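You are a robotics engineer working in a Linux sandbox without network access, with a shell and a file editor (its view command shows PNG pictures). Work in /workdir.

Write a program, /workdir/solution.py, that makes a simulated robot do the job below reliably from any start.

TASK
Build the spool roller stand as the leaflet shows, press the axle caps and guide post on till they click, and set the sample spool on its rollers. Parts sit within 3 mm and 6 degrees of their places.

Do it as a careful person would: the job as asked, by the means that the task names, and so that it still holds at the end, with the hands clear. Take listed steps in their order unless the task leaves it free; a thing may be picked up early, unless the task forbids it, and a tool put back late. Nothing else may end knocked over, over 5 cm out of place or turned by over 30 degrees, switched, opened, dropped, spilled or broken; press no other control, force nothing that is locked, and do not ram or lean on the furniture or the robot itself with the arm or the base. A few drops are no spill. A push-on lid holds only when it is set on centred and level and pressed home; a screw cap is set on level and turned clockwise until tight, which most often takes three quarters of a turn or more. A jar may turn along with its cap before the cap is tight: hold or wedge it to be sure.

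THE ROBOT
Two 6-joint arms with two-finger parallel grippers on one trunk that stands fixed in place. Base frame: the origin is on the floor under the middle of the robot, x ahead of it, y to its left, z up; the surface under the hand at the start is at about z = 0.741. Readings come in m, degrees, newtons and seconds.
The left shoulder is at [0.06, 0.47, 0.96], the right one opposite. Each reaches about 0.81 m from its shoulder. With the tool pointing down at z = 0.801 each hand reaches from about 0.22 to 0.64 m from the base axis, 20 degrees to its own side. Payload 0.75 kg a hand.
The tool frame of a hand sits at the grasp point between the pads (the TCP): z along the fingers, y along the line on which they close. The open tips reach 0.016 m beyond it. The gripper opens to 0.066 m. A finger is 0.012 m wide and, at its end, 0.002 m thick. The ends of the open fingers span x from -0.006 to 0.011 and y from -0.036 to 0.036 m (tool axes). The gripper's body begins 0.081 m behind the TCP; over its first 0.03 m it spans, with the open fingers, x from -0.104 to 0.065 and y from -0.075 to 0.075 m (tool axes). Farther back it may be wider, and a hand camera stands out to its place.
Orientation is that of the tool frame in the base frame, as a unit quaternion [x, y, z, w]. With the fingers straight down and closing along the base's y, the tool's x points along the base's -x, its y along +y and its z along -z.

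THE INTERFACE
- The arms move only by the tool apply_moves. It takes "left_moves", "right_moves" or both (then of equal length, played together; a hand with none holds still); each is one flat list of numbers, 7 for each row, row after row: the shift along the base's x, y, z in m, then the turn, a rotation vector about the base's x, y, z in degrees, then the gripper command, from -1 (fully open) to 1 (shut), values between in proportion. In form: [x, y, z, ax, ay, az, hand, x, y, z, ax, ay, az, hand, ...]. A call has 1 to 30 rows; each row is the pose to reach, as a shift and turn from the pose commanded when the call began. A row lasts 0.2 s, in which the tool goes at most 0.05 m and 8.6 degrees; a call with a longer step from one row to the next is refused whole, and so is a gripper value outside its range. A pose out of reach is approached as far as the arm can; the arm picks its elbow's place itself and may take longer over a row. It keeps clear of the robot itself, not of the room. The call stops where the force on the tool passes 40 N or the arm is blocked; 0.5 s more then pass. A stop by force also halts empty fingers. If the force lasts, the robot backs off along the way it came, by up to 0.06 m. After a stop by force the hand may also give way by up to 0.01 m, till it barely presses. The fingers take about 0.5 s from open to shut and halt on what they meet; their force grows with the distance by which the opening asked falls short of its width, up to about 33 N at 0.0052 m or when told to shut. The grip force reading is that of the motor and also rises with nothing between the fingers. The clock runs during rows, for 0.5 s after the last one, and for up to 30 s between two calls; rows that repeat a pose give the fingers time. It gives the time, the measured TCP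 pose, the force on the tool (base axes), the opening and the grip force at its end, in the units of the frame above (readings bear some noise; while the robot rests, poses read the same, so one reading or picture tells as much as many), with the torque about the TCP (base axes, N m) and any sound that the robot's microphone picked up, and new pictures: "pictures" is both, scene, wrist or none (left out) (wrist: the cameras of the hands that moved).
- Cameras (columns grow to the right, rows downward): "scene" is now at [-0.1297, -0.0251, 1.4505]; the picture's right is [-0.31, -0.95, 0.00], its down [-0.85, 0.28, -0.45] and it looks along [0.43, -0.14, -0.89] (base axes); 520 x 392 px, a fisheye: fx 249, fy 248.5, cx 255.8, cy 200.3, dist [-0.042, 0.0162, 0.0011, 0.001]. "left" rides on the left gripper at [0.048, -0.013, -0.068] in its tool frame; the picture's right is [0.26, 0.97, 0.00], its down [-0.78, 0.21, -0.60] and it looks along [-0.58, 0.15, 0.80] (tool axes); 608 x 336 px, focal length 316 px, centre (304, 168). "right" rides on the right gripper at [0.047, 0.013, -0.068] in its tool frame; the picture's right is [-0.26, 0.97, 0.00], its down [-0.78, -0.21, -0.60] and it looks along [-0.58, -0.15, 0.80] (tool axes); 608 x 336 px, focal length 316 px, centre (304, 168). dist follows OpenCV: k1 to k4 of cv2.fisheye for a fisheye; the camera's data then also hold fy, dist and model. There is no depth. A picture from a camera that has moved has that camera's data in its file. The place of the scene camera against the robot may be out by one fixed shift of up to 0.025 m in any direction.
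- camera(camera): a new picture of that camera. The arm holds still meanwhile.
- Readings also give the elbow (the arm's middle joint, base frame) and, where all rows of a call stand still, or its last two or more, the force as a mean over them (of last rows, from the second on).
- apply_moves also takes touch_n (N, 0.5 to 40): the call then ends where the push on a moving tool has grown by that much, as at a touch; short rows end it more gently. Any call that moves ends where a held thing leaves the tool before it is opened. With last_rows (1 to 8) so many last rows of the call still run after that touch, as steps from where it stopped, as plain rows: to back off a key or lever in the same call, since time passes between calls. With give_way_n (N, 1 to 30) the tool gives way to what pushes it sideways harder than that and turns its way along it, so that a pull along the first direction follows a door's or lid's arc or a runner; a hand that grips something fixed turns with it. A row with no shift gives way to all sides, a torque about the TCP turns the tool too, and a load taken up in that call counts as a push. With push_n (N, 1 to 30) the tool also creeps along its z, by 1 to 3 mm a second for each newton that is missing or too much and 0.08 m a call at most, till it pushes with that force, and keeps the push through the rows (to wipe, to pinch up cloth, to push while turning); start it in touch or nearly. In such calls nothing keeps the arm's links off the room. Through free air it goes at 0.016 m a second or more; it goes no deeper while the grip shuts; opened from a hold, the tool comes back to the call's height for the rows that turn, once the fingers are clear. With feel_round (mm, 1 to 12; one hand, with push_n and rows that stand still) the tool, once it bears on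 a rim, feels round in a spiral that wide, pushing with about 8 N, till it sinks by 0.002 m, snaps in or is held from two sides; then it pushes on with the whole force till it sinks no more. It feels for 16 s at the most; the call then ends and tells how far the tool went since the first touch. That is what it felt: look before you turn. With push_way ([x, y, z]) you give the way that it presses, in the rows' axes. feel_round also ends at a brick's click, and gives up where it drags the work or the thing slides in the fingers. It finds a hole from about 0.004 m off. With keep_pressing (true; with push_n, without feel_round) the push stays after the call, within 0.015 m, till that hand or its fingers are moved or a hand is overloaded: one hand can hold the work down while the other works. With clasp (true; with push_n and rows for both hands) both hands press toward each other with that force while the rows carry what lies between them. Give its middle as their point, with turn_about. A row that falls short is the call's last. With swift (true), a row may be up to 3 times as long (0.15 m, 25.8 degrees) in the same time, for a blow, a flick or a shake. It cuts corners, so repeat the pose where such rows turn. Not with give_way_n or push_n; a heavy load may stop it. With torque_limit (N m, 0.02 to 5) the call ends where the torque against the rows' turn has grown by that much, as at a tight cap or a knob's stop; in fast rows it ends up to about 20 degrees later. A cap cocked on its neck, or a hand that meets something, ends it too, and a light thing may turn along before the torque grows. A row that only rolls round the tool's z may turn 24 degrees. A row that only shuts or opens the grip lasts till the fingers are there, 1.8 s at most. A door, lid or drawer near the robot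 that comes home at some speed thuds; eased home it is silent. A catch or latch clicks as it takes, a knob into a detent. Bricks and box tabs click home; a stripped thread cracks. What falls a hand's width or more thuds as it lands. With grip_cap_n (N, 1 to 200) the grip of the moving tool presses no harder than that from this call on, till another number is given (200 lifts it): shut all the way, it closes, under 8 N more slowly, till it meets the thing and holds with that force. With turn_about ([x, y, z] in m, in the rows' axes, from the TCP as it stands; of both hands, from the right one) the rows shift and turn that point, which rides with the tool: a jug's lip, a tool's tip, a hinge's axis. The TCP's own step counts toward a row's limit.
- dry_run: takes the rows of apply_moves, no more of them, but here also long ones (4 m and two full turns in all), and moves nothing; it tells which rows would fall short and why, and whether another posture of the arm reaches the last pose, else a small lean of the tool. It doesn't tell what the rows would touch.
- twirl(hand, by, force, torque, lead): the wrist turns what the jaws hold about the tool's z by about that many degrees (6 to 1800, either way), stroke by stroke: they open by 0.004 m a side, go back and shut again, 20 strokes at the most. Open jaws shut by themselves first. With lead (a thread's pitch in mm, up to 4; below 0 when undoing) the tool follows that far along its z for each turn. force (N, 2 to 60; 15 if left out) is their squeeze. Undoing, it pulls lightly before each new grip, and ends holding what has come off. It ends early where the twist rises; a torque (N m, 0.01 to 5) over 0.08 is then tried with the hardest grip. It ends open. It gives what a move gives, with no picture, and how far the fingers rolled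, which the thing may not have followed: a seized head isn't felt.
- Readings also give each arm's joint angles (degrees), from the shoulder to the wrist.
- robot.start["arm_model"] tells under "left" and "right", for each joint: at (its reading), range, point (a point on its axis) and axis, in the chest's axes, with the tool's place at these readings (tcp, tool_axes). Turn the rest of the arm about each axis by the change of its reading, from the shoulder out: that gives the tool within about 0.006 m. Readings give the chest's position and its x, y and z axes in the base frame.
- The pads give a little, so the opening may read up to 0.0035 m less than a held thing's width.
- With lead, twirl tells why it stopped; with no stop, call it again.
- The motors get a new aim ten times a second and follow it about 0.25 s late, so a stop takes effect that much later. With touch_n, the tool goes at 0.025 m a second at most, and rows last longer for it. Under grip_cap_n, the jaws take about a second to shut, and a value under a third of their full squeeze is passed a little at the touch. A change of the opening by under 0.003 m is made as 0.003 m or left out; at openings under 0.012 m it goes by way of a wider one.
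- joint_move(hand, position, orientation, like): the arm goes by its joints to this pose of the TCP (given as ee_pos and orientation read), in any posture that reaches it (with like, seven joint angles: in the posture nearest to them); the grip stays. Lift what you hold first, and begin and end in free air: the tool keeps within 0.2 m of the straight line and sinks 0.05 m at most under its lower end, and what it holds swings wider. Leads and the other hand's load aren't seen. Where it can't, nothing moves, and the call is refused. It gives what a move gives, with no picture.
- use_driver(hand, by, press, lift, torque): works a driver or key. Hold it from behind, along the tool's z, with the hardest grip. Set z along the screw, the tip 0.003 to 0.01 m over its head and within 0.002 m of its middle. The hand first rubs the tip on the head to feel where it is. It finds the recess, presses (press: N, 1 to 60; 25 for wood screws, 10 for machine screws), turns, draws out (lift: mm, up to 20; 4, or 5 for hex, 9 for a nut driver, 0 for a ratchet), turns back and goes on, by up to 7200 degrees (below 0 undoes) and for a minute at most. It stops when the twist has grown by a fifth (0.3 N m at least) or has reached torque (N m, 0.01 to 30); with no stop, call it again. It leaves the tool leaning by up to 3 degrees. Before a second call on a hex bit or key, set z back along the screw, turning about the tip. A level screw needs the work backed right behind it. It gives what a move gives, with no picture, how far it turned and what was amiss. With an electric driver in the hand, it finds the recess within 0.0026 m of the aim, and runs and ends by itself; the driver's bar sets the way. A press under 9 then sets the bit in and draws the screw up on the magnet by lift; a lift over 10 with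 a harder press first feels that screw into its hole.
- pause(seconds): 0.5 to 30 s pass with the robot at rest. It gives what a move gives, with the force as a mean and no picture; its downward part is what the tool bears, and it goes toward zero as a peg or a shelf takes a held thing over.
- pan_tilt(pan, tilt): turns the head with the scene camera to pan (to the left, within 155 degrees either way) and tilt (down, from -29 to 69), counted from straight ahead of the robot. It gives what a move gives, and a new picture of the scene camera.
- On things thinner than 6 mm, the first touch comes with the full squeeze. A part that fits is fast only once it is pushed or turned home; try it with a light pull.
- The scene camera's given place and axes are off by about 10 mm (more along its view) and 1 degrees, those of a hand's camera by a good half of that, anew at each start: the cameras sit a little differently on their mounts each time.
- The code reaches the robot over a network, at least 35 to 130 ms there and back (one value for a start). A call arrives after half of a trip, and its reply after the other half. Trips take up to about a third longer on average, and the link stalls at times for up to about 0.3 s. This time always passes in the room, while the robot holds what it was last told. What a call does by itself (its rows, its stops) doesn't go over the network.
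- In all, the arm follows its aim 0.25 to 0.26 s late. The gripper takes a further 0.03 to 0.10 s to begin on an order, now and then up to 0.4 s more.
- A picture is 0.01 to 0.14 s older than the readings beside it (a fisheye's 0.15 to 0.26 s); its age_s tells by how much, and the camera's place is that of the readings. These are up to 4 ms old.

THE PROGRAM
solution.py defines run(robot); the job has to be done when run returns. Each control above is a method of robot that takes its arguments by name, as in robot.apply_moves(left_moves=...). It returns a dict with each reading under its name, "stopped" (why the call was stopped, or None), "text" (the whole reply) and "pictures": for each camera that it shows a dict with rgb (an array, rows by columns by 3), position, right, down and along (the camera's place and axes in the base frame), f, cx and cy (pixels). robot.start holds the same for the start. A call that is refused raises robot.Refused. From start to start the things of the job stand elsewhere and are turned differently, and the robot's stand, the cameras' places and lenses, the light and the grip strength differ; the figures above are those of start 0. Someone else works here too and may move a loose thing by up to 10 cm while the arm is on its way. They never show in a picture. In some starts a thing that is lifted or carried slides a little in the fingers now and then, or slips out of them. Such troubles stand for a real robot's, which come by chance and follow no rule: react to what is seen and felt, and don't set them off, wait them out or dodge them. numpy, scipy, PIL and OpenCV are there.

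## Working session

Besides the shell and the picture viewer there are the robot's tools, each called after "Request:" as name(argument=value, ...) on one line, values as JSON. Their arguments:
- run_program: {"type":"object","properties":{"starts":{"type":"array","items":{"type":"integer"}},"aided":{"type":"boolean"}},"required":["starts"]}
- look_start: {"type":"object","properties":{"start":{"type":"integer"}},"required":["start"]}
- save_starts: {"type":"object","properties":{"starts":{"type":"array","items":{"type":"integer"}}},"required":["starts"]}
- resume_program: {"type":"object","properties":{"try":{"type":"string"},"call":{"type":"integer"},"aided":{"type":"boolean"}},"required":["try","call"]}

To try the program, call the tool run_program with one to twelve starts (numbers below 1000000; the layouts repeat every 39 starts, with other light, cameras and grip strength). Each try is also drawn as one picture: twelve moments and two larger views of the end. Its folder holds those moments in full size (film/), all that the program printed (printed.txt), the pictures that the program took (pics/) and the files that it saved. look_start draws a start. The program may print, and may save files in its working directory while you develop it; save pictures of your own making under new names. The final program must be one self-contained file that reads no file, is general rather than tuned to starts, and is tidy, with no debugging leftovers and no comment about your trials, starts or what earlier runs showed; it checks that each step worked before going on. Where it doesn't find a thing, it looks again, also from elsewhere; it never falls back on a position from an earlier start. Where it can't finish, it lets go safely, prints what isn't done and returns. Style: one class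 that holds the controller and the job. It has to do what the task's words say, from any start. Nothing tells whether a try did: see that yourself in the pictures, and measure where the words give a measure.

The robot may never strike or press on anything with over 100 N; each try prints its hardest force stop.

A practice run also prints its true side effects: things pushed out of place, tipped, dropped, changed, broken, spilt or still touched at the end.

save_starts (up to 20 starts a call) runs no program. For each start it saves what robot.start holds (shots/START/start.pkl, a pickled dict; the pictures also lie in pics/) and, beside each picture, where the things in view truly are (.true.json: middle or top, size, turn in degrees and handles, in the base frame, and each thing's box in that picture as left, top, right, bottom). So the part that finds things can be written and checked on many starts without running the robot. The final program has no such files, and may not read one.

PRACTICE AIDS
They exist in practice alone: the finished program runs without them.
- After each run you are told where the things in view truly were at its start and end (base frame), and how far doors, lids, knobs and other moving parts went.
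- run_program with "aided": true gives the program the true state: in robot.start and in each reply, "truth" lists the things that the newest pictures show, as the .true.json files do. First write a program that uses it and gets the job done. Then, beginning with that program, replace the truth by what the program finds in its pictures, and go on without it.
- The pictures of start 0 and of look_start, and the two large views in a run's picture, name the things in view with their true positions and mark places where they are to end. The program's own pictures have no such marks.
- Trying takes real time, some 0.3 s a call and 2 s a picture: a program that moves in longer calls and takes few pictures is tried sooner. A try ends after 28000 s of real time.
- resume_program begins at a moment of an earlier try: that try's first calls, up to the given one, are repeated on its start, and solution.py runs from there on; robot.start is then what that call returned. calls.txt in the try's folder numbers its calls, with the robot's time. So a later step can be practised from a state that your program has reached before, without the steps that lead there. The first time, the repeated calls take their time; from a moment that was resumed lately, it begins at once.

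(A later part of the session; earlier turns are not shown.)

View /workdir/start0/pics/000_scene.png

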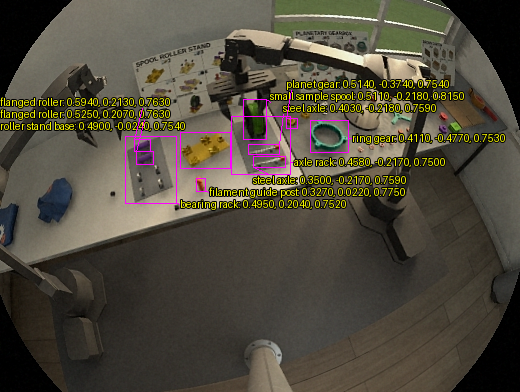

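```bash
cd /workdir && sed -i 's/moments = \[\[0, 16, 0, 0, 0, 0\], \[0, 7.5, 7.5, 0, 0, 0\], \[0, 0.65, 0.65, 0.65, 0.65, 0\]\]/moments = [[0, 5.6, 0, 0, 0, 0], [0, 2.1, 2.1, 0, 0, 0], [0, 0.5, 0.5, 0.5, 0.5, 0]]/; s/FRICTION = np.radians(\[0.3, 0.62, 0.5, 0.1, 0.08, 0.3\])/FRICTION = np.radians([0.29, 0.68, 0.42, 0.08, 0.08, 0.26])/' src/20_arm.py && grep -v sfit runs/022*/ev.txt | sed -n '14,70p' | cut -c1-170; python3 tools/drv.py 022 215 262 j
```

```text
 120  317.8 fit 163 recheck base 0.94/195 d [-0.5  0.1  0.5 -0.   0.2  0.2] err[2.3 1.1 1. ] yaw -90/-90.0 tilt 0
 126  326.4 > release right
 133  335.6 fit 164 recheck base 1.00/323 d [ 1.3  0.6  0.3  0.1  0.1 -0. ] err[2.3 1.6 1.1] yaw -90/-90.0 tilt 0
 133  335.6 > calibrate_arms 0.2 0.08 4
 159  438.4 cal 0.7451464398415664 [ 0.23 -0.06 -0.05 -0.01 -0.04  2.82] [-0.4   0.05  0.01  1.29 -0.77  1.52] err[2.2 1.6 1.1] yaw -90/-90.0 tilt 0
 159  438.4 > mount 0
 159  438.4 > pick bearing bearing
 163  451.2 fit 189 recheck bearing rack 0.78/380 d [-0.2 -0.  -0.2 -0.1 -0.3  0. ] err[1.3 2.  0.9] yaw -70/-70.0 tilt 0
 163  451.2 fit 190 recheck bearing 0.54/58 d [-0.2 -0.2  0.5 -0.  -0.  -0.8] err[1.1 1.4 0.9] yaw 110/-160.0 tilt 90
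 163  451.2 > close_on left bearing
 179  473.6 width 6.2 grasp err [ 0.3 -0.2 -1.2 -0.   0.1  0.4]
 182  477.8 > line_up left bearing
 187  491.1 fit 191 recheck base 1.00/127 d [ 0.1  0.   0.   0.1 -0.2  0.1] err[2.3 1.6 1.2] yaw -90/-90.0 tilt 0
 187  491.1 fit 192 recheck bearing 0.65/26 d [-0.5  0.3  0.9 -0.2  1.   0.1] err[2.2 2.2 0.5] yaw -90/2.0 tilt 89
 197  505.0 > release left
 202  510.5 fit 193 recheck base 1.00/150 d [-0.4  0.3  0.  -0.1 -0.   0.1] err[1.9 0.9 1.2] yaw -90/-90.0 tilt 0
 202  510.5 fit 194 recheck bearing 0.59/77 d [-0.3 -0.   0.3  0.4  0.1 -0. ] err[1.7 1.2 1.7] yaw -90/0.0 tilt 90
 202  510.5 > mount 1
 202  510.5 > pick bearing bearing
 205  521.3 fit 195 recheck bearing rack 0.74/322 d [ 0.4 -0.8 -0.  -0.1 -0.1 -0. ] err[1.6 1.1 0.9] yaw -70/-70.0 tilt 0
 205  521.3 fit 196 recheck bearing 0.58/79 d [-0.2 -0.1  0.6 -0.   0.   0.2] err[1.3 1.2 0.6] yaw 111/19.0 tilt 90
 205  521.3 > close_on left bearing
 212  531.1 width 6.4 grasp err [-0.3 -0.4  0.   0.1  0.3 -0.4]
 215  535.2 > line_up left bearing
 217  537.8 fit 197 recheck base 0.97/99 d [-0.2  0.3 -0.3  0.  -0.1  0. ] err[1.7 1.2 0.9] yaw -90/-90.0 tilt 0
 217  537.8 fit 198 recheck bearing 0.71/26 d [ 0.8 -0.3 -0.7 -0.4  1.2 -0.1] err[ 3.   1.6 -0.5] yaw 90/1.0 tilt 90
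 234  561.5 > line_up left bearing
 236  562.9 fit 199 recheck base 0.93/107 d [ 0.   0.  -0.8  0.  -0.5 -0. ] err[1.7 1.2 0.1] yaw -90/-90.0 tilt 0
 236  562.9 fit 200 recheck bearing 0.59/27 d [ 0.1  0.1 -0.1 -0.2  0.6 -0.4] err[ 2.5  2.  -0.5] yaw 90/3.0 tilt 91
 248  579.6 > release left
 253  585.1 fit 201 recheck base 0.94/122 d [ 0.4  0.4 -0.4 -0.1 -0.1 -0.2] err[ 2.1  1.6 -0.3] yaw -90/-90.0 tilt 0
 253  585.1 fit 202 recheck bearing 0.55/57 d [-0.9  0.7 -0.7 -2.3  0.  -3.7] err[ 0.8  2.3 -0.1] yaw 86/0.0 tilt 90
 253  585.1 > mount 2
 253  585.1 > pick bearing bearing
 255  587.8 fit 203 recheck bearing rack 0.85/274 d [ 0.2 -0.2  0.1 -0.   0.1  0.5] err[1.8 1.9 1. ] yaw -69/-69.0 tilt 0
 255  587.8 fit 204 recheck bearing 0.48/61 d [-2.5 -1.   0.  -0.  -0.   0.6] err[-0.3  1.   0.9] yaw 111/-153.0 tilt 90
 255  587.8 fit 205 recheck bearing 0.49/61 d [-2.5 -1.   0.  -0.  -0.   0.6] err[-0.3  1.   0.9] yaw 111/-153.0 tilt 90
 255  587.8 > refind bearing
 255  587.8 > find bearing
 292  673.6 PRINT EXC RuntimeError('the bearing is nowhere to be seen') ['build:1295', 'mount:1226', 'pick:1119', 'refind:973', 'find:966']
 292  673.6 PRINT 292 calls 69 pics 673.6 s; real 458
215 l C mv -1 1 11 | err 1.0 -0.8 2.1 | dq -0.0 -1.4 0.0 -0.0 1.4 | eq 0 -26 -1 -3 -12
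216 l  mv 82 -134 -10 | err 1.6 -2.2 9.6 | dq -12.0 19.3 -30.8 21.2 -0.0 | eq -8 -104 26 28 -31
218 l  mv -3 3 -11 | err -0.3 0.4 -0.7 | dq -0.4 0.8 0.9 1.7 -0.6 | eq -1 -5 27 14 -23
219 l  mv 0 -0 -2 | err -0.5 0.7 -0.4 | dq 0.0 0.2 0.0 0.0 -0.2 | eq 1 2 1 -4 20
220 l  mv 1 -1 -1 | err -0.9 1.0 -1.9 | dq -0.0 0.2 0.0 0.1 -0.4 | eq -2 22 -13 -6 41
221 l  mv 1 -1 2 | err 0.3 -1.5 0.4 | dq 0.0 -0.2 0.0 0.0 -0.3 | eq -3 16 -41 -21 13
222 l  mv -0 1 -0 | err 0.4 -1.8 -0.2 | dq 0.0 0.0 0.0 0.1 0.3 | eq -2 12 -18 -18 -27
223 l  mv -0 2 0 | err 1.8 -1.1 3.3 | dq 0.0 -0.0 0.0 0.1 0.5 | eq 1 -19 -18 22 -9
224 l  mv -2 1 -3 | err 0.6 -0.8 1.3 | dq -0.0 0.3 0.0 -0.3 0.3 | eq -0 -11 -0 4 -19
225 l  mv -1 1 -1 | err -0.8 0.6 -1.0 | dq 0.0 0.1 0.0 -0.0 0.2 | eq 0 18 -25 -23 49
226 l  mv 1 -0 1 | err 0.9 -3.1 2.2 | dq 0.0 -0.5 1.0 0.5 -1.3 | eq -4 -12 -15 -19 -48
227 l  mv -1 3 -2 | err 0.8 -1.3 0.7 | dq 0.0 0.2 0.0 0.1 0.6 | eq -1 -3 -1 7 -37
228 l  mv -1 1 -1 | err -0.9 1.0 -1.4 | dq 0.0 0.0 0.0 -0.1 0.4 | eq -1 9 5 -2 23
229 l  mv 1 -1 1 | err 0.1 -0.0 0.7 | dq 0.0 -0.1 0.0 0.0 -0.3 | eq -2 1 -16 3 22
230 l C mv -0 0 -7 | err 0.7 -0.4 2.0 | dq 0.0 0.8 0.0 0.1 -0.6 | eq -0 -17 -3 8 0
231 l C mv -1 0 -7 | err 0.7 -0.6 1.6 | dq 0.0 0.7 0.0 0.1 -0.4 | eq -2 -13 -0 13 -12
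232 l C mv -1 1 -6 | err 1.7 -0.6 3.2 | dq 0.0 0.6 0.0 0.0 -0.3 | eq 3 -27 -2 25 -15
233 l C mv -1 0 9 | err 0.7 0.5 -0.1 | dq -0.0 -1.0 0.0 -0.5 1.1 | eq -1 7 -4 35 4
234 l C mv -2 -0 10 | err -0.4 0.4 -1.0 | dq -0.0 -1.1 0.0 -0.8 1.0 | eq 2 8 0 -9 8
235 l  mv 0 -0 1 | err 0.2 -1.4 0.4 | dq -0.0 -0.2 0.2 0.2 -0.3 | eq 0 6 -21 -26 -9
237 l  mv -1 1 -3 | err 1.5 -1.2 2.7 | dq -0.4 -0.1 1.0 2.0 -0.7 | eq 2 -5 -41 -2 14
238 l  mv -1 1 -3 | err -0.0 0.0 0.3 | dq -0.0 0.2 0.0 -0.1 0.3 | eq 4 -21 38 2 -44
239 l  mv 0 0 -2 | err 1.1 0.3 0.4 | dq -0.0 0.2 0.0 0.1 -0.2 | eq 3 -4 10 38 -22
240 l  mv -1 -0 -3 | err -0.7 -0.1 -1.2 | dq -0.0 0.2 0.0 -0.2 -0.1 | eq -15 7 18 43 -12
241 l  mv 1 0 1 | err -0.6 0.2 -1.7 | dq 0.2 -0.2 0.0 -0.4 -0.1 | eq -2 13 9 -2 -8
242 l  mv 1 -0 2 | err -0.6 0.8 0.2 | dq 0.0 -0.2 0.0 0.1 -0.0 | eq 5 -8 1 -28 26
243 l  mv 1 -1 -0 | err -0.8 0.8 -1.6 | dq -0.1 0.1 0.0 0.3 -0.3 | eq 6 10 3 -30 11
244 l  mv 1 -1 2 | err -0.4 2.0 -1.4 | dq -0.1 -0.1 0.0 0.3 -0.1 | eq 7 11 2 -1 34
245 l  mv 0 -2 1 | err 0.5 0.4 0.2 | dq -0.1 -0.1 0.0 0.0 -0.4 | eq 6 -1 -0 1 -3
246 l C mv -0 -0 -7 | err -0.4 0.4 0.4 | dq -0.1 0.7 0.0 0.2 -0.6 | eq -10 -8 13 36 9
247 l C mv 0 -0 -5 | err -1.1 0.4 -0.3 | dq 0.1 0.5 0.0 -0.1 -0.7 | eq -7 -0 1 -8 28
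248 l C mv 1 -0 -4 | err -0.2 0.2 -0.1 | dq 0.1 0.5 0.0 0.3 -0.7 | eq -0 2 -3 -5 10
250 l  mv -6 -0 14 | err -1.0 0.7 -2.1 | dq -0.5 -2.2 1.3 -0.2 0.9 | eq -7 15 14 15 2
251 l  mv -5 -1 16 | err 0.2 1.0 1.1 | dq -0.5 -2.2 1.0 -0.4 1.0 | eq 2 -7 -11 4 41
252 l  mv -6 -1 12 | err 0.6 1.4 -1.2 | dq -0.6 -2.0 1.1 -0.3 0.7 | eq 11 4 17 14 -13
254 l  mv 21 90 2 | err -0.4 -2.1 1.8 | dq 15.8 1.9 -7.9 -24.9 18.5 | eq -22 -6 -25 3 19
256 l  mv -23 -13 132 | err 0.6 1.1 -3.1 | dq 6.2 -14.3 2.8 -22.3 7.8 | eq 21 26 20 -21 -16
259 l  mv -52 13 -10 | err 0.8 0.4 0.6 | dq -9.1 -2.2 2.6 17.1 7.1 | eq 3 -4 -7 14 -1
261 l  mv -58 -6 131 | err 0.9 -0.7 -2.8 | dq 4.6 -11.8 -2.7 -20.6 14.0 | eq 0 45 -8 -6 -2
```

```bash
cd /workdir && cat > tools/noise.py <<'EOF'
exec(open('/workdir/tools/replay.py').read())
L=load('022'); D=[d for d in L['drv'] if d[1]=='left' and 160<d[0]<255]
R=np.array([(d[5]-d[8]-sag('left',d[5]))/DEG for d in D]); A=np.array([d[8] for d in D])/DEG
for j in range(6):
    r=R[:,j]-R[:,j].mean(); print(j+1,'std',r.std().round(2),'ac',[round((r[k:]*r[:-k]).mean()/r.var(),2) for k in (1,2,3)],'range',R[:,j].min().round(2),R[:,j].max().round(2))
for d,r,a in zip(D,R,A):
    if 218<=d[0]<=235: print(d[0],'aim',a.round(2),'res',r.round(2))
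# moves with a constant aim (finger calls)
prev=None
for i,(n,_,r) in enumerate(L['calls']):
    if n!='apply_moves': continue
    q=[read_joints(h,r) for h in HANDS]; w=[r[h+'_grip_width'] for h in HANDS]
    if prev is not None:
        for k in (0,1):
            if abs(w[k]-prev[1][k])>.002: print(i,HANDS[k],'fingers; dq',((q[k]-prev[0][k])/DEG).round(2),'other',((q[1-k]-prev[0][1-k])/DEG).round(2))
    prev=q,w
EOF
python3 tools/noise.py
```

```text
1 std 0.19 ac [np.float64(0.28), np.float64(0.05), np.float64(-0.14)] range -0.4 0.36
2 std 0.83 ac [np.float64(0.14), np.float64(0.07), np.float64(-0.25)] range -1.25 0.81
3 std 0.31 ac [np.float64(0.22), np.float64(0.24), np.float64(0.19)] range -0.7 0.95
4 std 0.19 ac [np.float64(0.38), np.float64(-0.22), np.float64(-0.23)] range -0.41 0.48
5 std 0.24 ac [np.float64(0.18), np.float64(-0.0), np.float64(-0.02)] range -0.51 0.69
6 std 0.27 ac [np.float64(0.33), np.float64(-0.14), np.float64(-0.09)] range -0.81 0.59
218 aim [-48.36  46.53  68.07  23.31  51.   -61.44] res [ 0.24 -1.19  0.14  0.08 -0.08 -0.06]
219 aim [-48.13  46.69  67.67  23.39  50.78 -61.56] res [ 0.03 -1.16  0.55 -0.01  0.13  0.05]
220 aim [-48.13  46.85  67.67  23.45  50.45 -61.62] res [-0.01 -0.94  0.41 -0.04  0.46  0.12]
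221 aim [-47.91  45.12  67.54  23.37  50.38 -61.62] res [-0.24  0.79  0.13 -0.15  0.39  0.22]
222 aim [-47.88  46.94  67.13  23.3   50.88 -61.32] res [-0.25 -0.9   0.37 -0.2  -0.06 -0.08]
223 aim [-48.11  45.2   66.95  23.36  51.3  -61.04] res [ 0.    0.61  0.37  0.09 -0.1  -0.02]
224 aim [-48.11  47.08  66.78  23.03  51.55 -61.46] res [-0.01 -1.12  0.54  0.18 -0.25  0.15]
225 aim [-48.11  47.15  66.77  23.    51.65 -61.16] res [-0.   -0.89  0.3  -0.06  0.34 -0.13]
226 aim [-48.1   45.06  67.93  23.48  50.32 -61.68] res [-0.05  0.59 -0.05 -0.27 -0.1   0.19]
227 aim [-47.87  46.87  67.46  23.55  50.96 -61.36] res [-0.25 -1.06  0.42 -0.13 -0.47 -0.11]
228 aim [-48.1   46.89  67.45  23.35  51.18 -61.49] res [-0.03 -0.96  0.48 -0.02 -0.08  0.13]
229 aim [-48.1   45.15  67.5   23.54  50.81 -61.66] res [-0.04  0.67  0.27 -0.14  0.22  0.25]
230 aim [-48.1   47.58  67.35  23.67  50.29 -61.99] res [-0.02 -1.16  0.38 -0.07  0.14  0.39]
231 aim [-48.1   48.08  67.32  23.81  49.93 -62.22] res [-0.03 -1.12  0.41 -0.01  0.02  0.32]
232 aim [-48.1   48.57  67.33  23.97  49.51 -62.48] res [ 0.01 -1.25  0.39  0.1  -0.02  0.19]
233 aim [-48.09  45.62  67.29  23.58  50.67 -61.61] res [-0.02  0.74  0.38  0.35 -0.06 -0.65]
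234 aim [-48.1   44.63  67.24  23.11  51.72 -61.01] res [-0.    0.74  0.44 -0.09 -0.03  0.02]
235 aim [-48.1   44.54  67.91  23.33  51.23 -61.38] res [-0.01  0.72 -0.23 -0.41  0.05  0.39]
2 left fingers; dq [ 0.11 -0.04  0.08  0.09 -0.    0.06] other [0. 0. 0. 0. 0. 0.]
4 left fingers; dq [ 0.17 -0.01  0.01 -0.21 -0.01  0.23] other [0. 0. 0. 0. 0. 0.]
6 left fingers; dq [-0.01  0.02 -0.02  0.11 -0.01 -0.28] other [0. 0. 0. 0. 0. 0.]
10 right fingers; dq [-0.3  -0.04 -0.03  0.22  0.05 -0.41] other [ 0.01 -0.   -0.   -0.01  0.   -0.03]
12 right fingers; dq [-0.    0.01 -0.02 -0.11  0.    0.  ] other [-0.   -0.02  0.03  0.   -0.02 -0.  ]
14 right fingers; dq [ 0.02  0.01 -0.01  0.12  0.02  0.  ] other [0. 0. 0. 0. 0. 0.]
103 right fingers; dq [ 0.02 -0.03  0.02  0.15  0.01  0.  ] other [0. 0. 0. 0. 0. 0.]
114 right fingers; dq [-0.    0.05 -0.13 -0.3   0.32  0.2 ] other [0. 0. 0. 0. 0. 0.]
126 right fingers; dq [-0.13  0.08 -0.13  0.33  0.18 -0.15] other [0. 0. 0. 0. 0. 0.]
131 right fingers; dq [ 0.02 -0.11  0.04 -0.21 -0.    0.17] other [0. 0. 0. 0. 0. 0.]
160 left fingers; dq [ 0.01 -0.07  0.08  0.11 -0.02  0.  ] other [0. 0. 0. 0. 0. 0.]
178 left fingers; dq [-0.   -0.16  0.02 -0.13 -0.11  0.51] other [0. 0. 0. 0. 0. 0.]
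197 left fingers; dq [ 0.01  0.2  -0.01 -0.23 -0.   -0.01] other [0. 0. 0. 0. 0. 0.]
211 left fingers; dq [ 0.03  0.01 -0.02 -0.01 -0.1   0.01] other [0. 0. 0. 0. 0. 0.]
248 left fingers; dq [ 0.03  0.1   0.08 -0.02 -0.08 -0.04] other [0. 0. 0. 0. 0. 0.]
256 left fingers; dq [ 0.02  0.01  0.   -0.14  0.28 -0.12] other [0. 0. 0. 0. 0. 0.]
```

```bash
cd /workdir && cat > tools/x1.py <<'EOF'


def run(robot):
    b = Builder(robot); a = b.arms['left']; b.anchor(a)
    q = np.radians([-48, 38, 70, 23, 55, -61]); b.drive({'left': q}); aim = a.aim.copy()
    def jm(x):
        T = forward('left', x); a.aim = x
        b.read(robot.joint_move(hand='left', position=T[:3, 3].tolist(), orientation=Rotation.from_matrix(T[:3, :3]).as_quat().tolist(), like=b.reply['left_joint angles']))
    back = aim - np.radians([1.2, 2.2, 1.7, 0.8, 0.8, 1.2])
    def A(): b.send({'left': [aim]})
    def B(): jm(aim)
    def C(): b.send({'left': [back]}); b.send({'left': [aim]})
    def D(): jm(back); jm(aim)
    def E(): b.send({'left': [back]}); b.send({'left': [aim] * 4})
    def F(): b.send({'left': [back]}); b.send({'left': [aim]}); b.read(robot.pause(seconds=1))
    out = {}
    for f in A, B, C, D, E, F:
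        Q = []; t = b.reply['time']
        for _ in range(16): f(); Q.append(a.q)
        Q = np.array(Q[1:]); out[f.__name__] = Q; G = np.array([gap(forward('left', Q.mean(0)), forward('left', x)) for x in Q]) / U6
        print(f.__name__, round((b.reply['time'] - t) / 16, 2), 'mean', (Q.mean(0) - aim - sag('left', q)) / DEG, 'sd', Q.std(0) / DEG, 'tcp', G.std(0))
    pickle.dump((aim, out), open('x.pkl', 'wb'))
EOF
./build.sh tools/x1.py
```

```text
(no output)
```

Request:
run_program(starts=[12])

```text
start 12: the program ran to its end; ended at 166 s after 178 calls; force stops 0; side effects: none; picture: runs/023_start12/film.png
truly, at the start (base frame, m): roller stand base middle [0.444, -0.046, 0.757], turned -107.0 degrees; blue bearing middle [0.413, 0.212, 0.764], turned -160.0 degrees; blue bearing middle [0.438, 0.145, 0.764], turned -160.0 degrees; blue bearing middle [0.474, 0.235, 0.764], turned -160.0 degrees; blue bearing middle [0.499, 0.167, 0.764], turned -160.0 degrees; flanged roller middle [0.552, 0.225, 0.766], turned -160.0 degrees; flanged roller middle [0.618, 0.249, 0.766], turned -160.0 degrees; steel axle middle [0.392, -0.245, 0.762], turned -6.0 degrees; steel axle middle [0.445, -0.249, 0.762], turned -6.0 degrees; small sample spool middle [0.553, -0.254, 0.818], turned -4.0 degrees; filament guide post middle [0.284, -0.068, 0.778], turned -107.0 degrees; bearing rack middle [0.524, 0.215, 0.755], turned -70.0 degrees; axle rack middle [0.5, -0.25, 0.754], turned -94.0 degrees; planet gear middle [0.507, -0.426, 0.757], turned -86.0 degrees
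truly, at the end (base frame, m): roller stand base middle [0.444, -0.046, 0.757], turned -107.0 degrees; blue bearing middle [0.413, 0.212, 0.764], turned -160.0 degrees; blue bearing middle [0.438, 0.145, 0.764], turned -160.0 degrees; blue bearing middle [0.474, 0.235, 0.764], turned -160.0 degrees; blue bearing middle [0.499, 0.167, 0.764], turned -160.0 degrees; flanged roller middle [0.552, 0.225, 0.766], turned -160.0 degrees; flanged roller middle [0.618, 0.249, 0.766], turned -160.0 degrees; steel axle middle [0.392, -0.245, 0.762], turned -6.0 degrees; steel axle middle [0.445, -0.249, 0.762], turned -6.0 degrees; small sample spool middle [0.553, -0.254, 0.818], turned -4.0 degrees; filament guide post middle [0.284, -0.068, 0.778], turned -107.0 degrees; bearing rack middle [0.524, 0.215, 0.755], turned -70.0 degrees; roller stand leaflet middle [0.786, -0.037, 0.877], turned -97.0 degrees; axle rack middle [0.5, -0.25, 0.754], turned -94.0 degrees; planet gear middle [0.507, -0.426, 0.757], turned -86.0 degrees
A 0.78 mean [ 0.17 -0.81  0.58 -0.18  0.05 -0.04] sd [0. 0. 0. 0. 0. 0.] tcp [0. 0. 0. 0. 0. 0.]
B 0.77 mean [ 0.16 -0.8   0.49 -0.15  0.08 -0.06] sd [0. 0. 0. 0. 0. 0.] tcp [0.04 0.   0.   0.   0.   0.  ]
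C 1.63 mean [-0.21 -0.82 -0.43 -0.12 -0.08 -0.31] sd [0.08 0.23 0.43 0.15 0.3  0.17] tcp [0.9  0.91 1.27 0.13 0.12 0.1 ]
D 1.63 mean [-0.19 -0.91 -0.4  -0.17 -0.16 -0.21] sd [0.07 0.1  0.18 0.22 0.15 0.21] tcp [0.37 0.28 0.23 0.14 0.11 0.14]
E 2.16 mean [-0.27 -0.89 -0.16  0.05 -0.12 -0.45] sd [0.11 0.18 0.38 0.15 0.25 0.28] tcp [0.75 1.13 1.41 0.14 0.13 0.12]
F 3.19 mean [-0.21 -0.99 -0.2  -0.09  0.05 -0.27] sd [0.12 0.26 0.47 0.15 0.25 0.24] tcp [1.03 1.26 1.26 0.17 0.1  0.13]
178 calls 0 pics 166.3 s; real 92
```

```bash
cd /workdir && cat > tools/noise2.py <<'EOF'
exec(open('/workdir/tools/replay.py').read())
L=load('022'); C=L['calls']
for h,ks in (('left',(1,2,4,6)),('right',(9,10,12,14))):
    p0=None
    for k in ks:
        r=C[k][2]; s=''
        if C[k+1][0]=='camera':
            p=C[k+1][2]['pictures'][h]; g=cv2.cvtColor(p['rgb'],cv2.COLOR_RGB2GRAY)[:130]
            if p0 is not None:
                f=cv2.goodFeaturesToTrack(p0[0],60,.05,8); f2,ok,_=cv2.calcOpticalFlowPyrLK(p0[0],g,f,None); s=f"px {np.median((f2-f)[:,0],0)} camturn {twist(inv(p0[1])@campose(p))/U}"
            p0=g,campose(p)
        print(k,np.array(r[h+'_ee_pos'])*1000,np.array(r[h+'_orientation'])*1000,np.delete(r[h+'_joint angles'],2),s)
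aim,out=pickle.load(open(glob.glob('/workdir/runs/023*')[0]+'/x.pkl','rb'))
L=load('023'); C=L['calls']
for name,k0 in (('C',37),('D',69)):
    print(name)
    for k in range(k0,k0+16,2):
        r=C[k][2]; print(C[k][0][:5],np.array(r['left_ee_pos'])*1000,np.array(r['left_orientation'])*1000,np.delete(r['left_joint angles'],2))
EOF
python3 tools/noise2.py
```

```text
1 [ 333.   418.8 1052.3] [   3. 1000.   -3.   20.] [ 10.7 -16.8 109.3  -0.1  85.3  10.4] 
2 [ 332.8  419.7 1052. ] [   2. 1000.   -2.   20.] [ 10.6 -16.9 109.3  -0.2  85.3  10.3] 
4 [ 332.8  419.8 1052. ] [   3. 1000.   -4.   20.] [ 10.4 -16.9 109.3   0.   85.3  10.1] px [1.03 0.27] camturn [ 0.33  0.3   0.1   0.11 -0.17 -0.11]
6 [ 333.   420.1 1052. ] [   1. 1000.   -3.   20.] [ 10.4 -16.9 109.3  -0.1  85.3  10.4] px [-2.43 -1.47] camturn [ 0.04  0.23  0.06 -0.07  0.24 -0.08]
9 [ 333.5 -419.4 1051.2] [  -1. 1000.    3.   22.] [ 10.5 -16.9 109.5   0.   85.   10.4] 
10 [ 333.5 -420.1 1051.6] [  -2. 1000.    5.   21.] [ 10.2 -16.9 109.5   0.2  85.   10. ] 
12 [ 333.6 -420.5 1051.6] [  -2. 1000.    4.   22.] [ 10.2 -16.9 109.4   0.1  85.   10. ] px [ 0.75 -0.58] camturn [-0.27  0.14  0.1  -0.06 -0.08 -0.07]
14 [ 333.5 -420.  1051.6] [  -2. 1000.    5.   21.] [ 10.2 -16.9 109.4   0.2  85.   10. ] px [-1.04  0.6 ] camturn [ 0.36 -0.16 -0.12  0.07  0.11  0.1 ]
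C
apply [493.4  74.3 895.6] [-22. 972. -25. 234.] [ 48.6  37.7  69.4 -22.8  54.7  61.4]
apply [493.7  75.2 893.2] [-22. 971. -23. 235.] [ 48.6  37.8  69.5 -23.1  54.6  61.6]
apply [493.9  75.2 893.7] [-22. 972. -22. 233.] [ 48.5  38.   69.1 -22.9  55.1  61.4]
apply [496.4  73.3 895.3] [-24. 972. -25. 234.] [ 48.4  38.3  68.2 -22.7  55.3  61.3]
apply [495.   73.7 894.8] [-22. 971. -23. 236.] [ 48.6  38.1  68.8 -23.1  55.1  61.6]
apply [495.8  74.9 895.9] [-24. 971. -25. 236.] [ 48.4  37.9  69.  -23.   54.9  61.4]
apply [493.5  75.3 893.8] [-23. 971. -26. 237.] [ 48.6  37.6  70.1 -23.3  54.1  62. ]
apply [495.   75.8 893.4] [-23. 971. -25. 235.] [ 48.4  37.8  69.6 -23.   54.4  61.6]
D
joint [494.7  74.6 896.2] [-23. 971. -23. 237.] [ 48.6  37.8  69.1 -23.2  55.   61.7]
joint [494.4  74.4 896. ] [-21. 971. -27. 236.] [ 48.5  37.7  69.3 -22.8  54.6  61.3]
joint [495.3  74.6 895.7] [-23. 972. -26. 234.] [ 48.4  37.9  69.  -22.6  54.8  61.1]
joint [494.9  74.2 895.9] [-22. 971. -26. 236.] [ 48.5  37.8  69.1 -22.8  54.7  61.3]
joint [494.9  74.4 896.3] [-25. 971. -26. 236.] [ 48.5  37.8  69.1 -23.   54.8  61.7]
joint [494.6  74.9 895.5] [-22. 971. -25. 235.] [ 48.4  37.7  69.3 -22.8  54.7  61.3]
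joint [495.3  74.6 895.8] [-22. 971. -24. 235.] [ 48.5  37.9  68.9 -22.9  55.   61.3]
joint [494.7  74.4 895.5] [-25. 971. -24. 237.] [ 48.6  37.9  69.  -23.2  55.   61.8]
```

```bash
cd /workdir && cat > tools/x1.py <<'EOF'


def run(robot):
    b = Builder(robot); a = b.arms['left']; b.anchor(a)
    q = np.radians([-48, 30, 70, 23, 55, -61]); b.drive({'left': q}); aim = a.aim.copy()
    def jm(x):
        T = forward('left', x); a.aim = x
        b.read(robot.joint_move(hand='left', position=T[:3, 3].tolist(), orientation=Rotation.from_matrix(T[:3, :3]).as_quat().tolist(), like=b.reply['left_joint angles']))
    def am(x): b.send({'left': [x]})
    def am4(x): b.send({'left': list(np.linspace(a.aim, x, 9)[1:])})
    d = np.radians([1, 1, 1, 1, 1, 1])
    for f, s in (am, .1), (am, .4), (am4, .4), (jm, .1), (jm, .4):
        jm(aim - 3 * d); jm(aim); G = []; Q = []
        for k in range(1, 17):
            x = aim + k * s * d; f(x); Q.append((a.q - x - sag('left', a.q)) / DEG)
        Q = np.array(Q); G = (Q - Q.mean(0)) * DEG @ jacobian('left', a.q, a.pose[:3, 3]).T / U6
        print(f.__name__, s, 'mean', Q.mean(0), 'sd', Q.std(0), 'tcp', G.std(0))
    T = at(300, 330, 800, Y * 180); b.drive({'left': inverse('left', T)}); b.set_fingers(a, 0)
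    for z in (790, 775, 768, 764, 762, 760, 758, 754, 746, 738, 746, 760, 780, 880):
        T[2, 3] = z * MM; q = inverse('left', T); t = b.reply['time']
        try: jm(b.command(a, q, np.sign(q - a.q))); print(z, round(b.reply['time'] - t, 1), a.pose[:3, 3] / MM, b.reply['left_contact_force'], b.reply['stopped'])
        except robot.Refused as e: print(z, e)
    for T in at(300, 0, 950, Y * 180), at(300, 400, 950, Y * 180) @ at(turn=Z * 120):
        t = b.reply['time']; jm(inverse('left', T)); print(round(b.reply['time'] - t, 1), b.reply['text'][:150])
EOF
./build.sh tools/x1.py
```

```text
(no output)
```

Request:
run_program(starts=[12])

```text
start 12: the program ran to its end; ended at 115 s after 109 calls; force stops 3, the hardest at 61 N; side effects: none; picture: runs/024_start12/film.png
truly, at the start (base frame, m): roller stand base middle [0.444, -0.046, 0.757], turned -107.0 degrees; blue bearing middle [0.413, 0.212, 0.764], turned -160.0 degrees; blue bearing middle [0.438, 0.145, 0.764], turned -160.0 degrees; blue bearing middle [0.474, 0.235, 0.764], turned -160.0 degrees; blue bearing middle [0.499, 0.167, 0.764], turned -160.0 degrees; flanged roller middle [0.552, 0.225, 0.766], turned -160.0 degrees; flanged roller middle [0.618, 0.249, 0.766], turned -160.0 degrees; steel axle middle [0.392, -0.245, 0.762], turned -6.0 degrees; steel axle middle [0.445, -0.249, 0.762], turned -6.0 degrees; small sample spool middle [0.553, -0.254, 0.818], turned -4.0 degrees; filament guide post middle [0.284, -0.068, 0.778], turned -107.0 degrees; bearing rack middle [0.524, 0.215, 0.755], turned -70.0 degrees; axle rack middle [0.5, -0.25, 0.754], turned -94.0 degrees; planet gear middle [0.507, -0.426, 0.757], turned -86.0 degrees
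truly, at the end (base frame, m): roller stand base middle [0.444, -0.046, 0.757], turned -107.0 degrees; blue bearing middle [0.413, 0.212, 0.764], turned -160.0 degrees; blue bearing middle [0.438, 0.145, 0.764], turned -160.0 degrees; blue bearing middle [0.474, 0.235, 0.764], turned -160.0 degrees; blue bearing middle [0.499, 0.167, 0.764], turned -160.0 degrees; flanged roller middle [0.552, 0.225, 0.766], turned -160.0 degrees; flanged roller middle [0.618, 0.249, 0.766], turned -160.0 degrees; steel axle middle [0.392, -0.245, 0.762], turned -6.0 degrees; steel axle middle [0.445, -0.249, 0.762], turned -6.0 degrees; small sample spool middle [0.553, -0.254, 0.818], turned -4.0 degrees; filament guide post middle [0.284, -0.068, 0.778], turned -107.0 degrees; bearing rack middle [0.524, 0.215, 0.755], turned -70.0 degrees; axle rack middle [0.5, -0.25, 0.754], turned -94.0 degrees; blue t-shirt middle [0.529, 0.604, 0.766], its own corners (two of the hem, then the upper outer ends) [[0.478, 0.583, 0.747], [0.534, 0.609, 0.746], [0.559, 0.54, 0.745], [0.492, 0.721, 0.746]], the middle of its top edge [0.577, 0.636, 0.746], 22% lying open; planet gear middle [0.507, -0.426, 0.757], turned -86.0 degrees
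am 0.1 mean [-0.26 -0.81 -0.22 -0.13 -0.05 -0.08] sd [0.08 0.1  0.1  0.18 0.18 0.12] tcp [0.54 0.57 1.14 0.2  0.19 0.13]
am 0.4 mean [-0.23 -0.8  -0.39 -0.18 -0.12 -0.17] sd [0.07 0.08 0.24 0.18 0.18 0.18] tcp [0.61 0.8  0.89 0.18 0.14 0.13]
am4 0.4 mean [-0.23 -0.77 -0.22 -0.2  -0.05  0.02] sd [0.06 0.1  0.12 0.14 0.18 0.12] tcp [0.54 0.51 0.87 0.22 0.15 0.14]
jm 0.1 mean [-0.27 -0.78 -0.22 -0.14 -0.1  -0.09] sd [0.06 0.07 0.1  0.14 0.16 0.17] tcp [0.47 0.64 0.88 0.12 0.16 0.15]
jm 0.4 mean [-0.23 -0.82 -0.36 -0.15 -0.11 -0.14] sd [0.07 0.09 0.14 0.12 0.15 0.17] tcp [0.36 0.51 0.44 0.1  0.13 0.13]
790 0.9 [298.61 330.61 788.82] [1.3, 0.2, 2.9] None
775 0.8 [298.51 330.72 774.12] [0.6, 0.9, 2.4] None
768 0.8 [298.7  330.7  766.92] [1.3, -0.3, 2.8] None
764 0.8 [298.49 330.47 762.41] [0.6, -0.4, 2.2] None
762 0.8 [300.02 330.97 762.32] [3.5, -2.6, -4.1] None
760 0.8 [299.31 331.02 760.25] [-1.5, 1.5, 11.9] None
758 0.8 [299.32 331.1  760.18] [-2.7, 4.1, 20.6] None
754 0.8 [299.39 331.14 760.08] [-5.7, 5.0, 33.5] None
746 0.9 [299.68 331.35 760.37] [-0.6, -0.8, 1.5] stopped (left hand): the force on the tool passed its limit at 58 N (the readings are from after the stop); the commanded pose is now the measured one
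738 1.0 [299.9  331.61 760.27] [-0.9, 1.6, 7.3] stopped (left hand): the force on the tool passed its limit at 61 N (the readings are from after the stop); the commanded pose is now the measured one
746 1.1 [299.89 331.6  760.28] [-0.2, -0.7, 7.0] stopped (left hand): the force on the tool passed its limit at 50 N (the readings are from after the stop); the commanded pose is now the measured one
760 0.8 [299.89 331.61 760.27] [-1.3, 3.2, 13.3] None
780 0.8 [301.81 329.25 781.28] [-0.7, 1.6, -4.4] None
880 1.2 [300.64 329.45 880.47] [0.9, 0.5, -3.8] None
EXC Refused('it found no way there; nothing moved') ['jm:1309', 'call:68', '_answer:54']
109 calls 0 pics 115.3 s; real 63
```

```bash
cd /workdir && cat > tools/sagfit.py <<'EOF'
exec(open('/workdir/tools/replay.py').read())
for tag in sys.argv[1:]:
  L=load(tag)
  for side in HANDS:
    D=[d for d in L['drv'] if d[1]==side and d[2]]
    S=np.array([sag(side,d[5]) for d in D])/DEG; E=np.array([d[5]-d[8] for d in D])/DEG-S; W=np.array([np.sign(d[5]-d[3])*(abs(d[4]-d[3])>0.4*DEG) for d in D])
    for j in range(3):
        m=W[:,j]!=0; s=S[m,j or 1]; A=np.c_[np.ones(m.sum()),s,-W[m,j],-W[m,j]*abs(s)]; c=np.linalg.lstsq(A,E[m,j],rcond=None)[0]
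        print(tag,side,'J',j+1,m.sum(),'sag range',s.min().round(2),s.max().round(2),'bias',c[:2],'fric',c[2:],'rms',(A@c-E[m,j]).std().round(2))
EOF
python3 tools/sagfit.py 022; python3 tools/fits.py 022 3 1.6 400x330 190 196 204 194 202 200
```

```text
022 left J 1 55 sag range 0.33 1.53 bias [ 0.17 -0.13] fric [ 0.31 -0.02] rms 0.1
022 left J 2 69 sag range 0.33 1.54 bias [ 0.3  -0.35] fric [0.17 0.47] rms 0.12
022 left J 3 59 sag range 0.4 0.61 bias [-0.24  0.62] fric [0.06 0.71] rms 0.22
022 right J 1 42 sag range 0.33 1.57 bias [ 0.05 -0.03] fric [0.29 0.01] rms 0.1
022 right J 2 52 sag range 0.33 1.57 bias [ 0.18 -0.1 ] fric [0.37 0.28] rms 0.15
022 right J 3 49 sag range 0.4 0.6 bias [ 0.46 -0.94] fric [-0.52  1.64] rms 0.22
```

View /workdir/v/a.png

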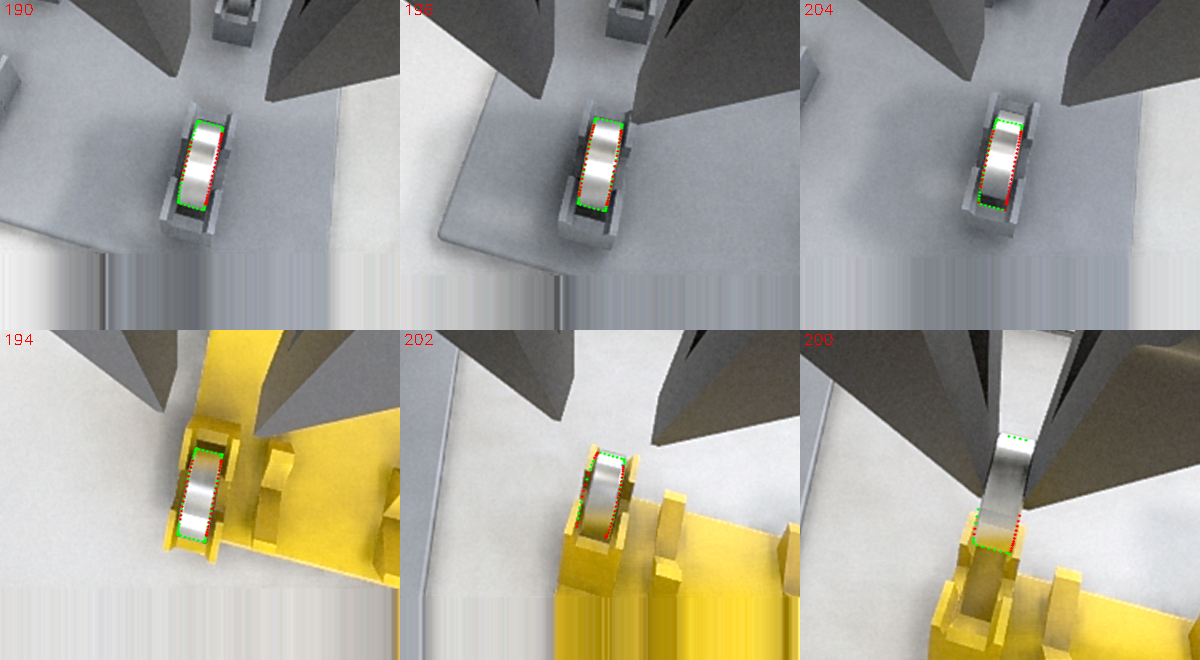

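```bash
cd /workdir && cat > tools/ed.py <<'EOF'
import glob,re
def _find(a):
    F=[f for f in sorted(glob.glob('/workdir/src/*.py')) if a in open(f).read()]
    assert len(F)==1 and open(F[0]).read().count(a)==1,(F,a[:70]); return F[0],open(F[0]).read()
def sub(a,b):
    f,s=_find(a); open(f,'w').write(s.replace(a,b))
def fn(name,b):
    """replace a whole function or method (b may be empty or hold several)"""
    f,s=_find(f'def {name}('); m=re.search(rf'^( *)def {name}\(.*\n(?:(?:\1 .*)?\n)*',s,re.M); old=m.group(0); tail=old[len(old.rstrip('\n')):]
    open(f,'w').write(s.replace(old,b.strip('\n')+tail if b else ''))
def fsub(f,a,b):
    s=open(f).read(); assert a in s,a[:70]; open(f,'w').write(s.replace(a,b))
EOF
cat > /tmp/e.py <<'EOF'
exec(open('/workdir/tools/ed.py').read())
sub("FRICTION = np.radians([0.29, 0.68, 0.42, 0.08, 0.08, 0.26])\n","")
sub('''def inverse(side, T):''','''def friction(side, q):
    """How far each joint trails its motor when it slides."""
    return np.radians([0.28, 0.27, 0.2, 0.08, 0.08, 0.24]) + abs(sag(side, q)) * [0, 0.38, 0.38, 0, 0, 0]


def inverse(side, T):''')
sub('''                play=np.c_[np.zeros(6), FRICTION], doubt=np.array([np.eye(2) * (0.3 * f) ** 2 for f in FRICTION]),
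                push=np.zeros(3), opening=OPEN, load=None)''','''                bias=np.zeros(6), drag=np.zeros(6), push=np.zeros(3), opening=OPEN, load=None)''')
sub('''        return q - arm.offset - sag(arm.side, q) + torques / STIFFNESS + arm.play[:, 0] + way * arm.play[:, 1]''',
'''        lead = torques / STIFFNESS - sag(arm.side, q) + arm.bias + way * (friction(arm.side, q) + arm.drag)
        return q - arm.offset + lead''')
fn('drive','''
    def drive(self, goals, free=True):
        """Moves arms straight to joint angles. In free air, what they miss by teaches their bias and drag."""
        paths, ways = {}, {}
        for side, q in goals.items():
            arm = self.arms[side]
            ways[side] = np.sign(q - arm.q) * (abs(q - arm.q) > 0.03 * DEG)
            first, last = self.command(arm, arm.q, ways[side]), self.command(arm, q, ways[side])
            shares = (1 - np.cos(np.linspace(0, np.pi, 3 + int(1.6 * row_count(side, first, last))))) / 2
            paths[side] = [*np.linspace(arm.aim, first, 2 + int(2 * row_count(side, arm.aim, first)))[1:],
                           *(first + np.outer(shares[1:], last - first))]
        self.send(paths)
        for side, q in goals.items() if free else ():
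            arm = self.arms[side]
            miss = np.clip(q - arm.q, -0.5 * DEG, 0.5 * DEG)
            arm.bias += 0.15 * miss * abs(ways[side])
            arm.drag += 0.07 * miss * ways[side]
''')
sub('''    outward *= np.sign((outward * shape.faces[:, index].sum(0)).sum(1) + 1e-9)[:, None]''',
'''    outward *= np.sign((outward * (shape.faces[0] + shape.faces[1] * outline[:, None])[index]).sum(1) + 1e-9)[:, None]''')
sub('''    here, onward, beside =''','''    outer = np.where(shape.paint[index] == 'blue', other[index] > 0.35, outer)
    here, onward, beside =''')
sub("own = (edges.paint == colour) & (edges.outer | (colour == 'blue'))","own = (edges.paint == colour) & edges.outer")
fn('match','''
    def match(self, thing, views, guess, prior, reaches=(16, 12, 8, 5, 3, 2)):
        """Fits a thing and what lies on it to views, with everything else in the way."""
        return fit([(view, self.group(thing), self.bodies(thing) + view.hand) for view in views], guess, prior, reaches)
''')
sub("self.match(thing, [view], guess.pose, spreads, reaches=(16, 12, 8, 5, 3, 2))","self.match(thing, [view], guess.pose, prior)")
sub("def sightings(self, thing, view, spreads=ON_TABLE","def sightings(self, thing, view, prior=ON_TABLE")
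sub('''ON_TABLE = (20, 20, 0.3, 0.15, 0.15, 10)
ANYHOW = (30, 30, 30, 5, 5, 10)''','''ON_TABLE = certainty((20, 20, 0.3, 0.15, 0.15, 10))
ANYHOW = certainty((30, 30, 30, 5, 5, 10))
IN_PLACE = certainty((3, 3, 1, 0.5, 0.5, 3))''')
sub("costs -= 6 * unit((tools @ arm.mount)[:, :3, 3] - point) @ unit(toward)","costs -= 6 * abs(unit((tools @ arm.mount)[:, :3, 3] - point) @ unit(along))")
sub("def view_of(self, point, distance, toward=","def view_of(self, point, distance, along=")
sub("if possible from this direction","if possible along this line")
fn('recheck','''
    def recheck(self, thing, view, prior=IN_PLACE):
        """Corrects a thing's pose from a fresh view. Returns the fit, or None if the thing is not about there."""
        for reaches in (8, 5, 3, 2), (24, 16, 12, 8, 5, 3, 2):
            found = self.match(thing, [view], thing.pose, prior, reaches)
            if found.support > 0.5 and found.shown > 15:
                self.shift(thing, found.pose)
                return found
        return None

    def tie_to_base(self, view):
        """Corrects the place of a view's camera by the base that it shows; tells whether it does."""
        known = self.base.pose
        found = self.recheck(self.base, view)
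        view.camera = known @ inv(self.base.pose) @ view.camera
        self.shift(self.base, known)
        return bool(found)
''')
sub('''            views = [self.look(arm)]
            for member in filter(None, (thing.on, thing)):
                if not self.recheck(member, views):''','''            view = self.look(arm)
            for member in filter(None, (thing.on, thing)):
                if not self.recheck(member, view):''')
fn('inspect','''
    def inspect(self, arm, grip, views):
        """Measures how the load really lies in the fingers."""
        thing, seen = arm.load, False
        if arm.width < grip.width - 4 * MM:
            raise RuntimeError(f'the {thing.kind.name} slipped out of the fingers')
        prior = certainty((1.5, 0.5, 1.5, 2, 5, 1.5), thing.pose, arm.pose @ pose(FINGERTIPS))
        for view in views:
            found = self.recheck(thing, view, prior)
            if found:
                seen, prior = True, inv(inv(prior + found.information) + inv(certainty((0.5,) * 6)))
        if not seen:
            raise RuntimeError(f'the {thing.kind.name} lies askew in the fingers')
''')
sub("[self.view_of(goal[:3, 3], 0.13 + thing.kind.shape.radius)], ON_TABLE)","self.view_of(goal[:3, 3], 0.13 + thing.kind.shape.radius), ON_TABLE)")
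fn('line_up','''
    def line_up(self, arm, grip, step, seat, backer):
        """Hovers the load before its seat and measures both with the cameras of both hands."""
        self.travel(arm, self.holding_at(arm, self.base.pose @ pose(step.way * (step.depth + RUN_UP)) @ seat))
        goal = self.base.pose @ seat
        tool = self.holding_at(arm, goal)
        second = self.look(backer) if backer else self.view_of(
            (goal[:3, 3] + arm.load.pose[:3, 3]) / 2, 0.18 + step.kind.shape.radius, tool[:3, 1],
            hand_bodies(tool, OPEN) + hand_bodies(tool @ BACK_OFF, OPEN))
        views = [self.look(arm)]
        seen = self.recheck(self.base, views[0]) or self.recheck(self.base, second)
        if not seen:
            raise RuntimeError('the base does not show where it should be')
        self.inspect(arm, grip, views + [second] * self.tie_to_base(second))
''')
fn('insert','''
    def insert(self, arm, grip, step, seat, backer):
        """Brings the load into its seat; where it snags, draws it out, measures anew and tries again."""
        def advance(out, **how):
            T = self.base.pose @ pose(step.way * out) @ seat
            self.glide(arm, self.holding_at(arm, T), focus=apply(T, step.nose), **how)

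        for _ in range(3):
            self.line_up(arm, grip, step, seat, backer)
            advance(step.depth + RUN_UP - 2 * MM, within=1.2 * MM)
            advance(step.depth + 2 * MM, stride=3 * MM, within=0.7 * MM)
            for out in np.linspace(step.depth, -MM, 3 + int(step.depth / (10 * MM)))[1:]:
                advance(out, free=False)
                if step.kind is AXLE:
                    self.recheck(self.base, self.look(arm))
                short = (inv(self.base.pose) @ arm.load.pose - seat)[:3, 3] @ step.way
                print('short', round(out / MM, 1), (inv(self.base.pose) @ arm.load.pose - seat)[:3, 3] / MM)
                if short > out + 6 * MM:
                    break
            if step.kind in (CAP, POST):
                if short < step.depth - 3 * MM and self.press(arm, self.base.pose[:3, :3] @ -step.way, backer):
                    return
            elif short < 5 * MM:
                return
            advance(step.depth + RUN_UP, free=False)
        raise RuntimeError(f'the {step.kind.name} does not go in')
''')
sub("self.recheck(self.base, [self.look(backer)])","self.recheck(self.base, self.look(backer))")
sub('''        views = [self.look(arm)]
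        self.recheck(self.base, views)
        thing.pose, thing.on = self.base.pose @ seat, self.base
        self.recheck(thing, views, (1, 1, 1, 3, 3, 3))''','''        view = self.look(arm if backer else self.other(arm))
        self.recheck(self.base, view)
        thing.pose, thing.on = self.base.pose @ seat, self.base
        self.recheck(thing, view, certainty((1, 1, 1, 3, 3, 3)))
        print('seat', gap(seat, inv(self.base.pose) @ thing.pose) / U6)
        thing.pose = self.base.pose @ seat''')
s=open('/workdir/src/40_parts.py').read(); i=s.index("# The leaflet's steps")
open('/workdir/src/40_parts.py','w').write(s[:i]+'''# The leaflet's steps: a part's seat on the base, the way out of it, how far out it is free, and its leading point.
STEPS = [Record(kind=kind, seat=seat, way=way, depth=depth * MM, nose=nose * MM) for kind, seats, way, depth, nose in (
    (BEARING, [at(x, y, 24) for y in (60, -20) for x in (36, -36)], Z, 13, 0 * X),
    (ROLLER, [at(0, y, 23) for y in (60, -20)], Z, 18, 0 * X),
    (AXLE, [at(1, y, 24) for y in (60, -20)], X, 99, -50 * X),
    (CAP, [at(-51, y, 24) for y in (60, -20)], -X, 13, 0 * X),
    (POST, [at(0, -67, 38.5)], Z, 14, -33 * Z),
    (SPOOL, [at(0, 20, 96)], Z, 10, 0 * X)) for seat in seats]

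''')
fsub('/workdir/tools/hook.py','a.play.copy()','np.c_[a.bias, a.drag]')
fsub('/workdir/tools/hook.py',"def print(*a): ev('PRINT', *a); _print(*a)","def print(*a):\n    ev('PRINT', *a)\n    if str(a[0]) not in ('short', 'seat', 'dbg'): _print(*a)")
fsub('/workdir/tools/fake.py','e-FRICTION,e+FRICTION','e-friction(h,q),e+friction(h,q)')
EOF
python3 /tmp/e.py && ./build.sh && python3 tools/fake.py 12 && grep -v sfit runs/fake12_/ev.txt | tail -12 | cut -c1-150
```

```text
565 calls 109 pics 885.400000000007 s; real 35
12 worst seat miss mm [1, 2, 2, 2, 2, 1, 3, 3, 3, 3, 2, 2]
 552  863.6 fit 208 recheck base 1.00/20 d [-0.5 -0.4 -0.  -0.   0.  -0.5] err[-0.6 -1.2 -0.7] yaw -91/-90 tilt 0
 552  863.6 fit 209 recheck base 0.94/335 d [ 0.9  0.3 -0.1  0.  -0.1  0.2] err[ 0.2 -0.9 -0.8] yaw -90/-90 tilt 0
 552  863.6 fit 210 recheck spool 0.98/57 d [ 0.2 -0.1 -0.2 -0.1  0.1 -0. ] err[-0.5 -0.   0.1] yaw -90/-90 tilt 0
 552  863.6 fit 211 recheck spool 1.00/100 d [-0.4 -0.   0.2  0.1 -0.  -0.2] err[-0.9 -0.1  0.3] yaw -90/-90 tilt 0
 556  868.0 PRINT short 6.3 [0.02 0.04 6.34]
 557  869.1 PRINT short 2.7 [-0.01 -0.03  2.65]
 558  870.2 PRINT short -1.0 [-0.05 -0.11 -1.04]
 558  870.2 > release right
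 563  874.6 fit 212 recheck base 0.95/288 d [ 0.9  0.3 -0.4  0.1 -0.2  0.3] err[ 0.3 -0.9 -1.1] yaw -90/-90 tilt 0
 563  874.6 fit 213 recheck spool 1.00/107 d [-0.   0.2 -0.6 -0.1  0.4 -0.3] err[-0.2  0.2  0.4] yaw -91/-90 tilt 0
 563  874.6 PRINT seat [-0.2  -0.02 -0.61 -0.38 -0.09 -0.32]
 565  885.4 PRINT 565 calls 109 pics 885.400000000007 s; real 35
```

```bash
cd /workdir && cat > tools/ev.py <<'EOF'
import sys,glob,re
d=sorted(glob.glob(f'/workdir/runs/{sys.argv[1]}*'))[-1]; lo,hi=(int(sys.argv[2]),int(sys.argv[3])) if len(sys.argv)>3 else (0,10**6); pat=sys.argv[4] if len(sys.argv)>4 else '^(?!sfit)'
for l in open(d+'/ev.txt'):
    p=l.split(None,2)
    if len(p)<3 or not p[0].isdigit() or not lo<=int(p[0])<=hi or not re.search(pat,p[2]): continue
    s=re.sub(r'\s+',' ',p[2]).replace('PRINT ','').replace('recheck ','').replace('[ ','[').replace(' ]',']'); s=re.sub(r'-?0\.(?=[ \]])','0',s); s=re.sub(r'(\d)\.0?(?=[ \]])',r'\1',s); s=re.sub(r'(?<!\d)0\.','.',s); s=re.sub(r'^fit ','f',s); s=s.replace(' tilt 0 ',' ')
    if 'y' not in sys.argv[5:]: s=re.sub(r' yaw \S+','',s)
    print(p[0],s[:230])
EOF
```

```text
(no output)
```

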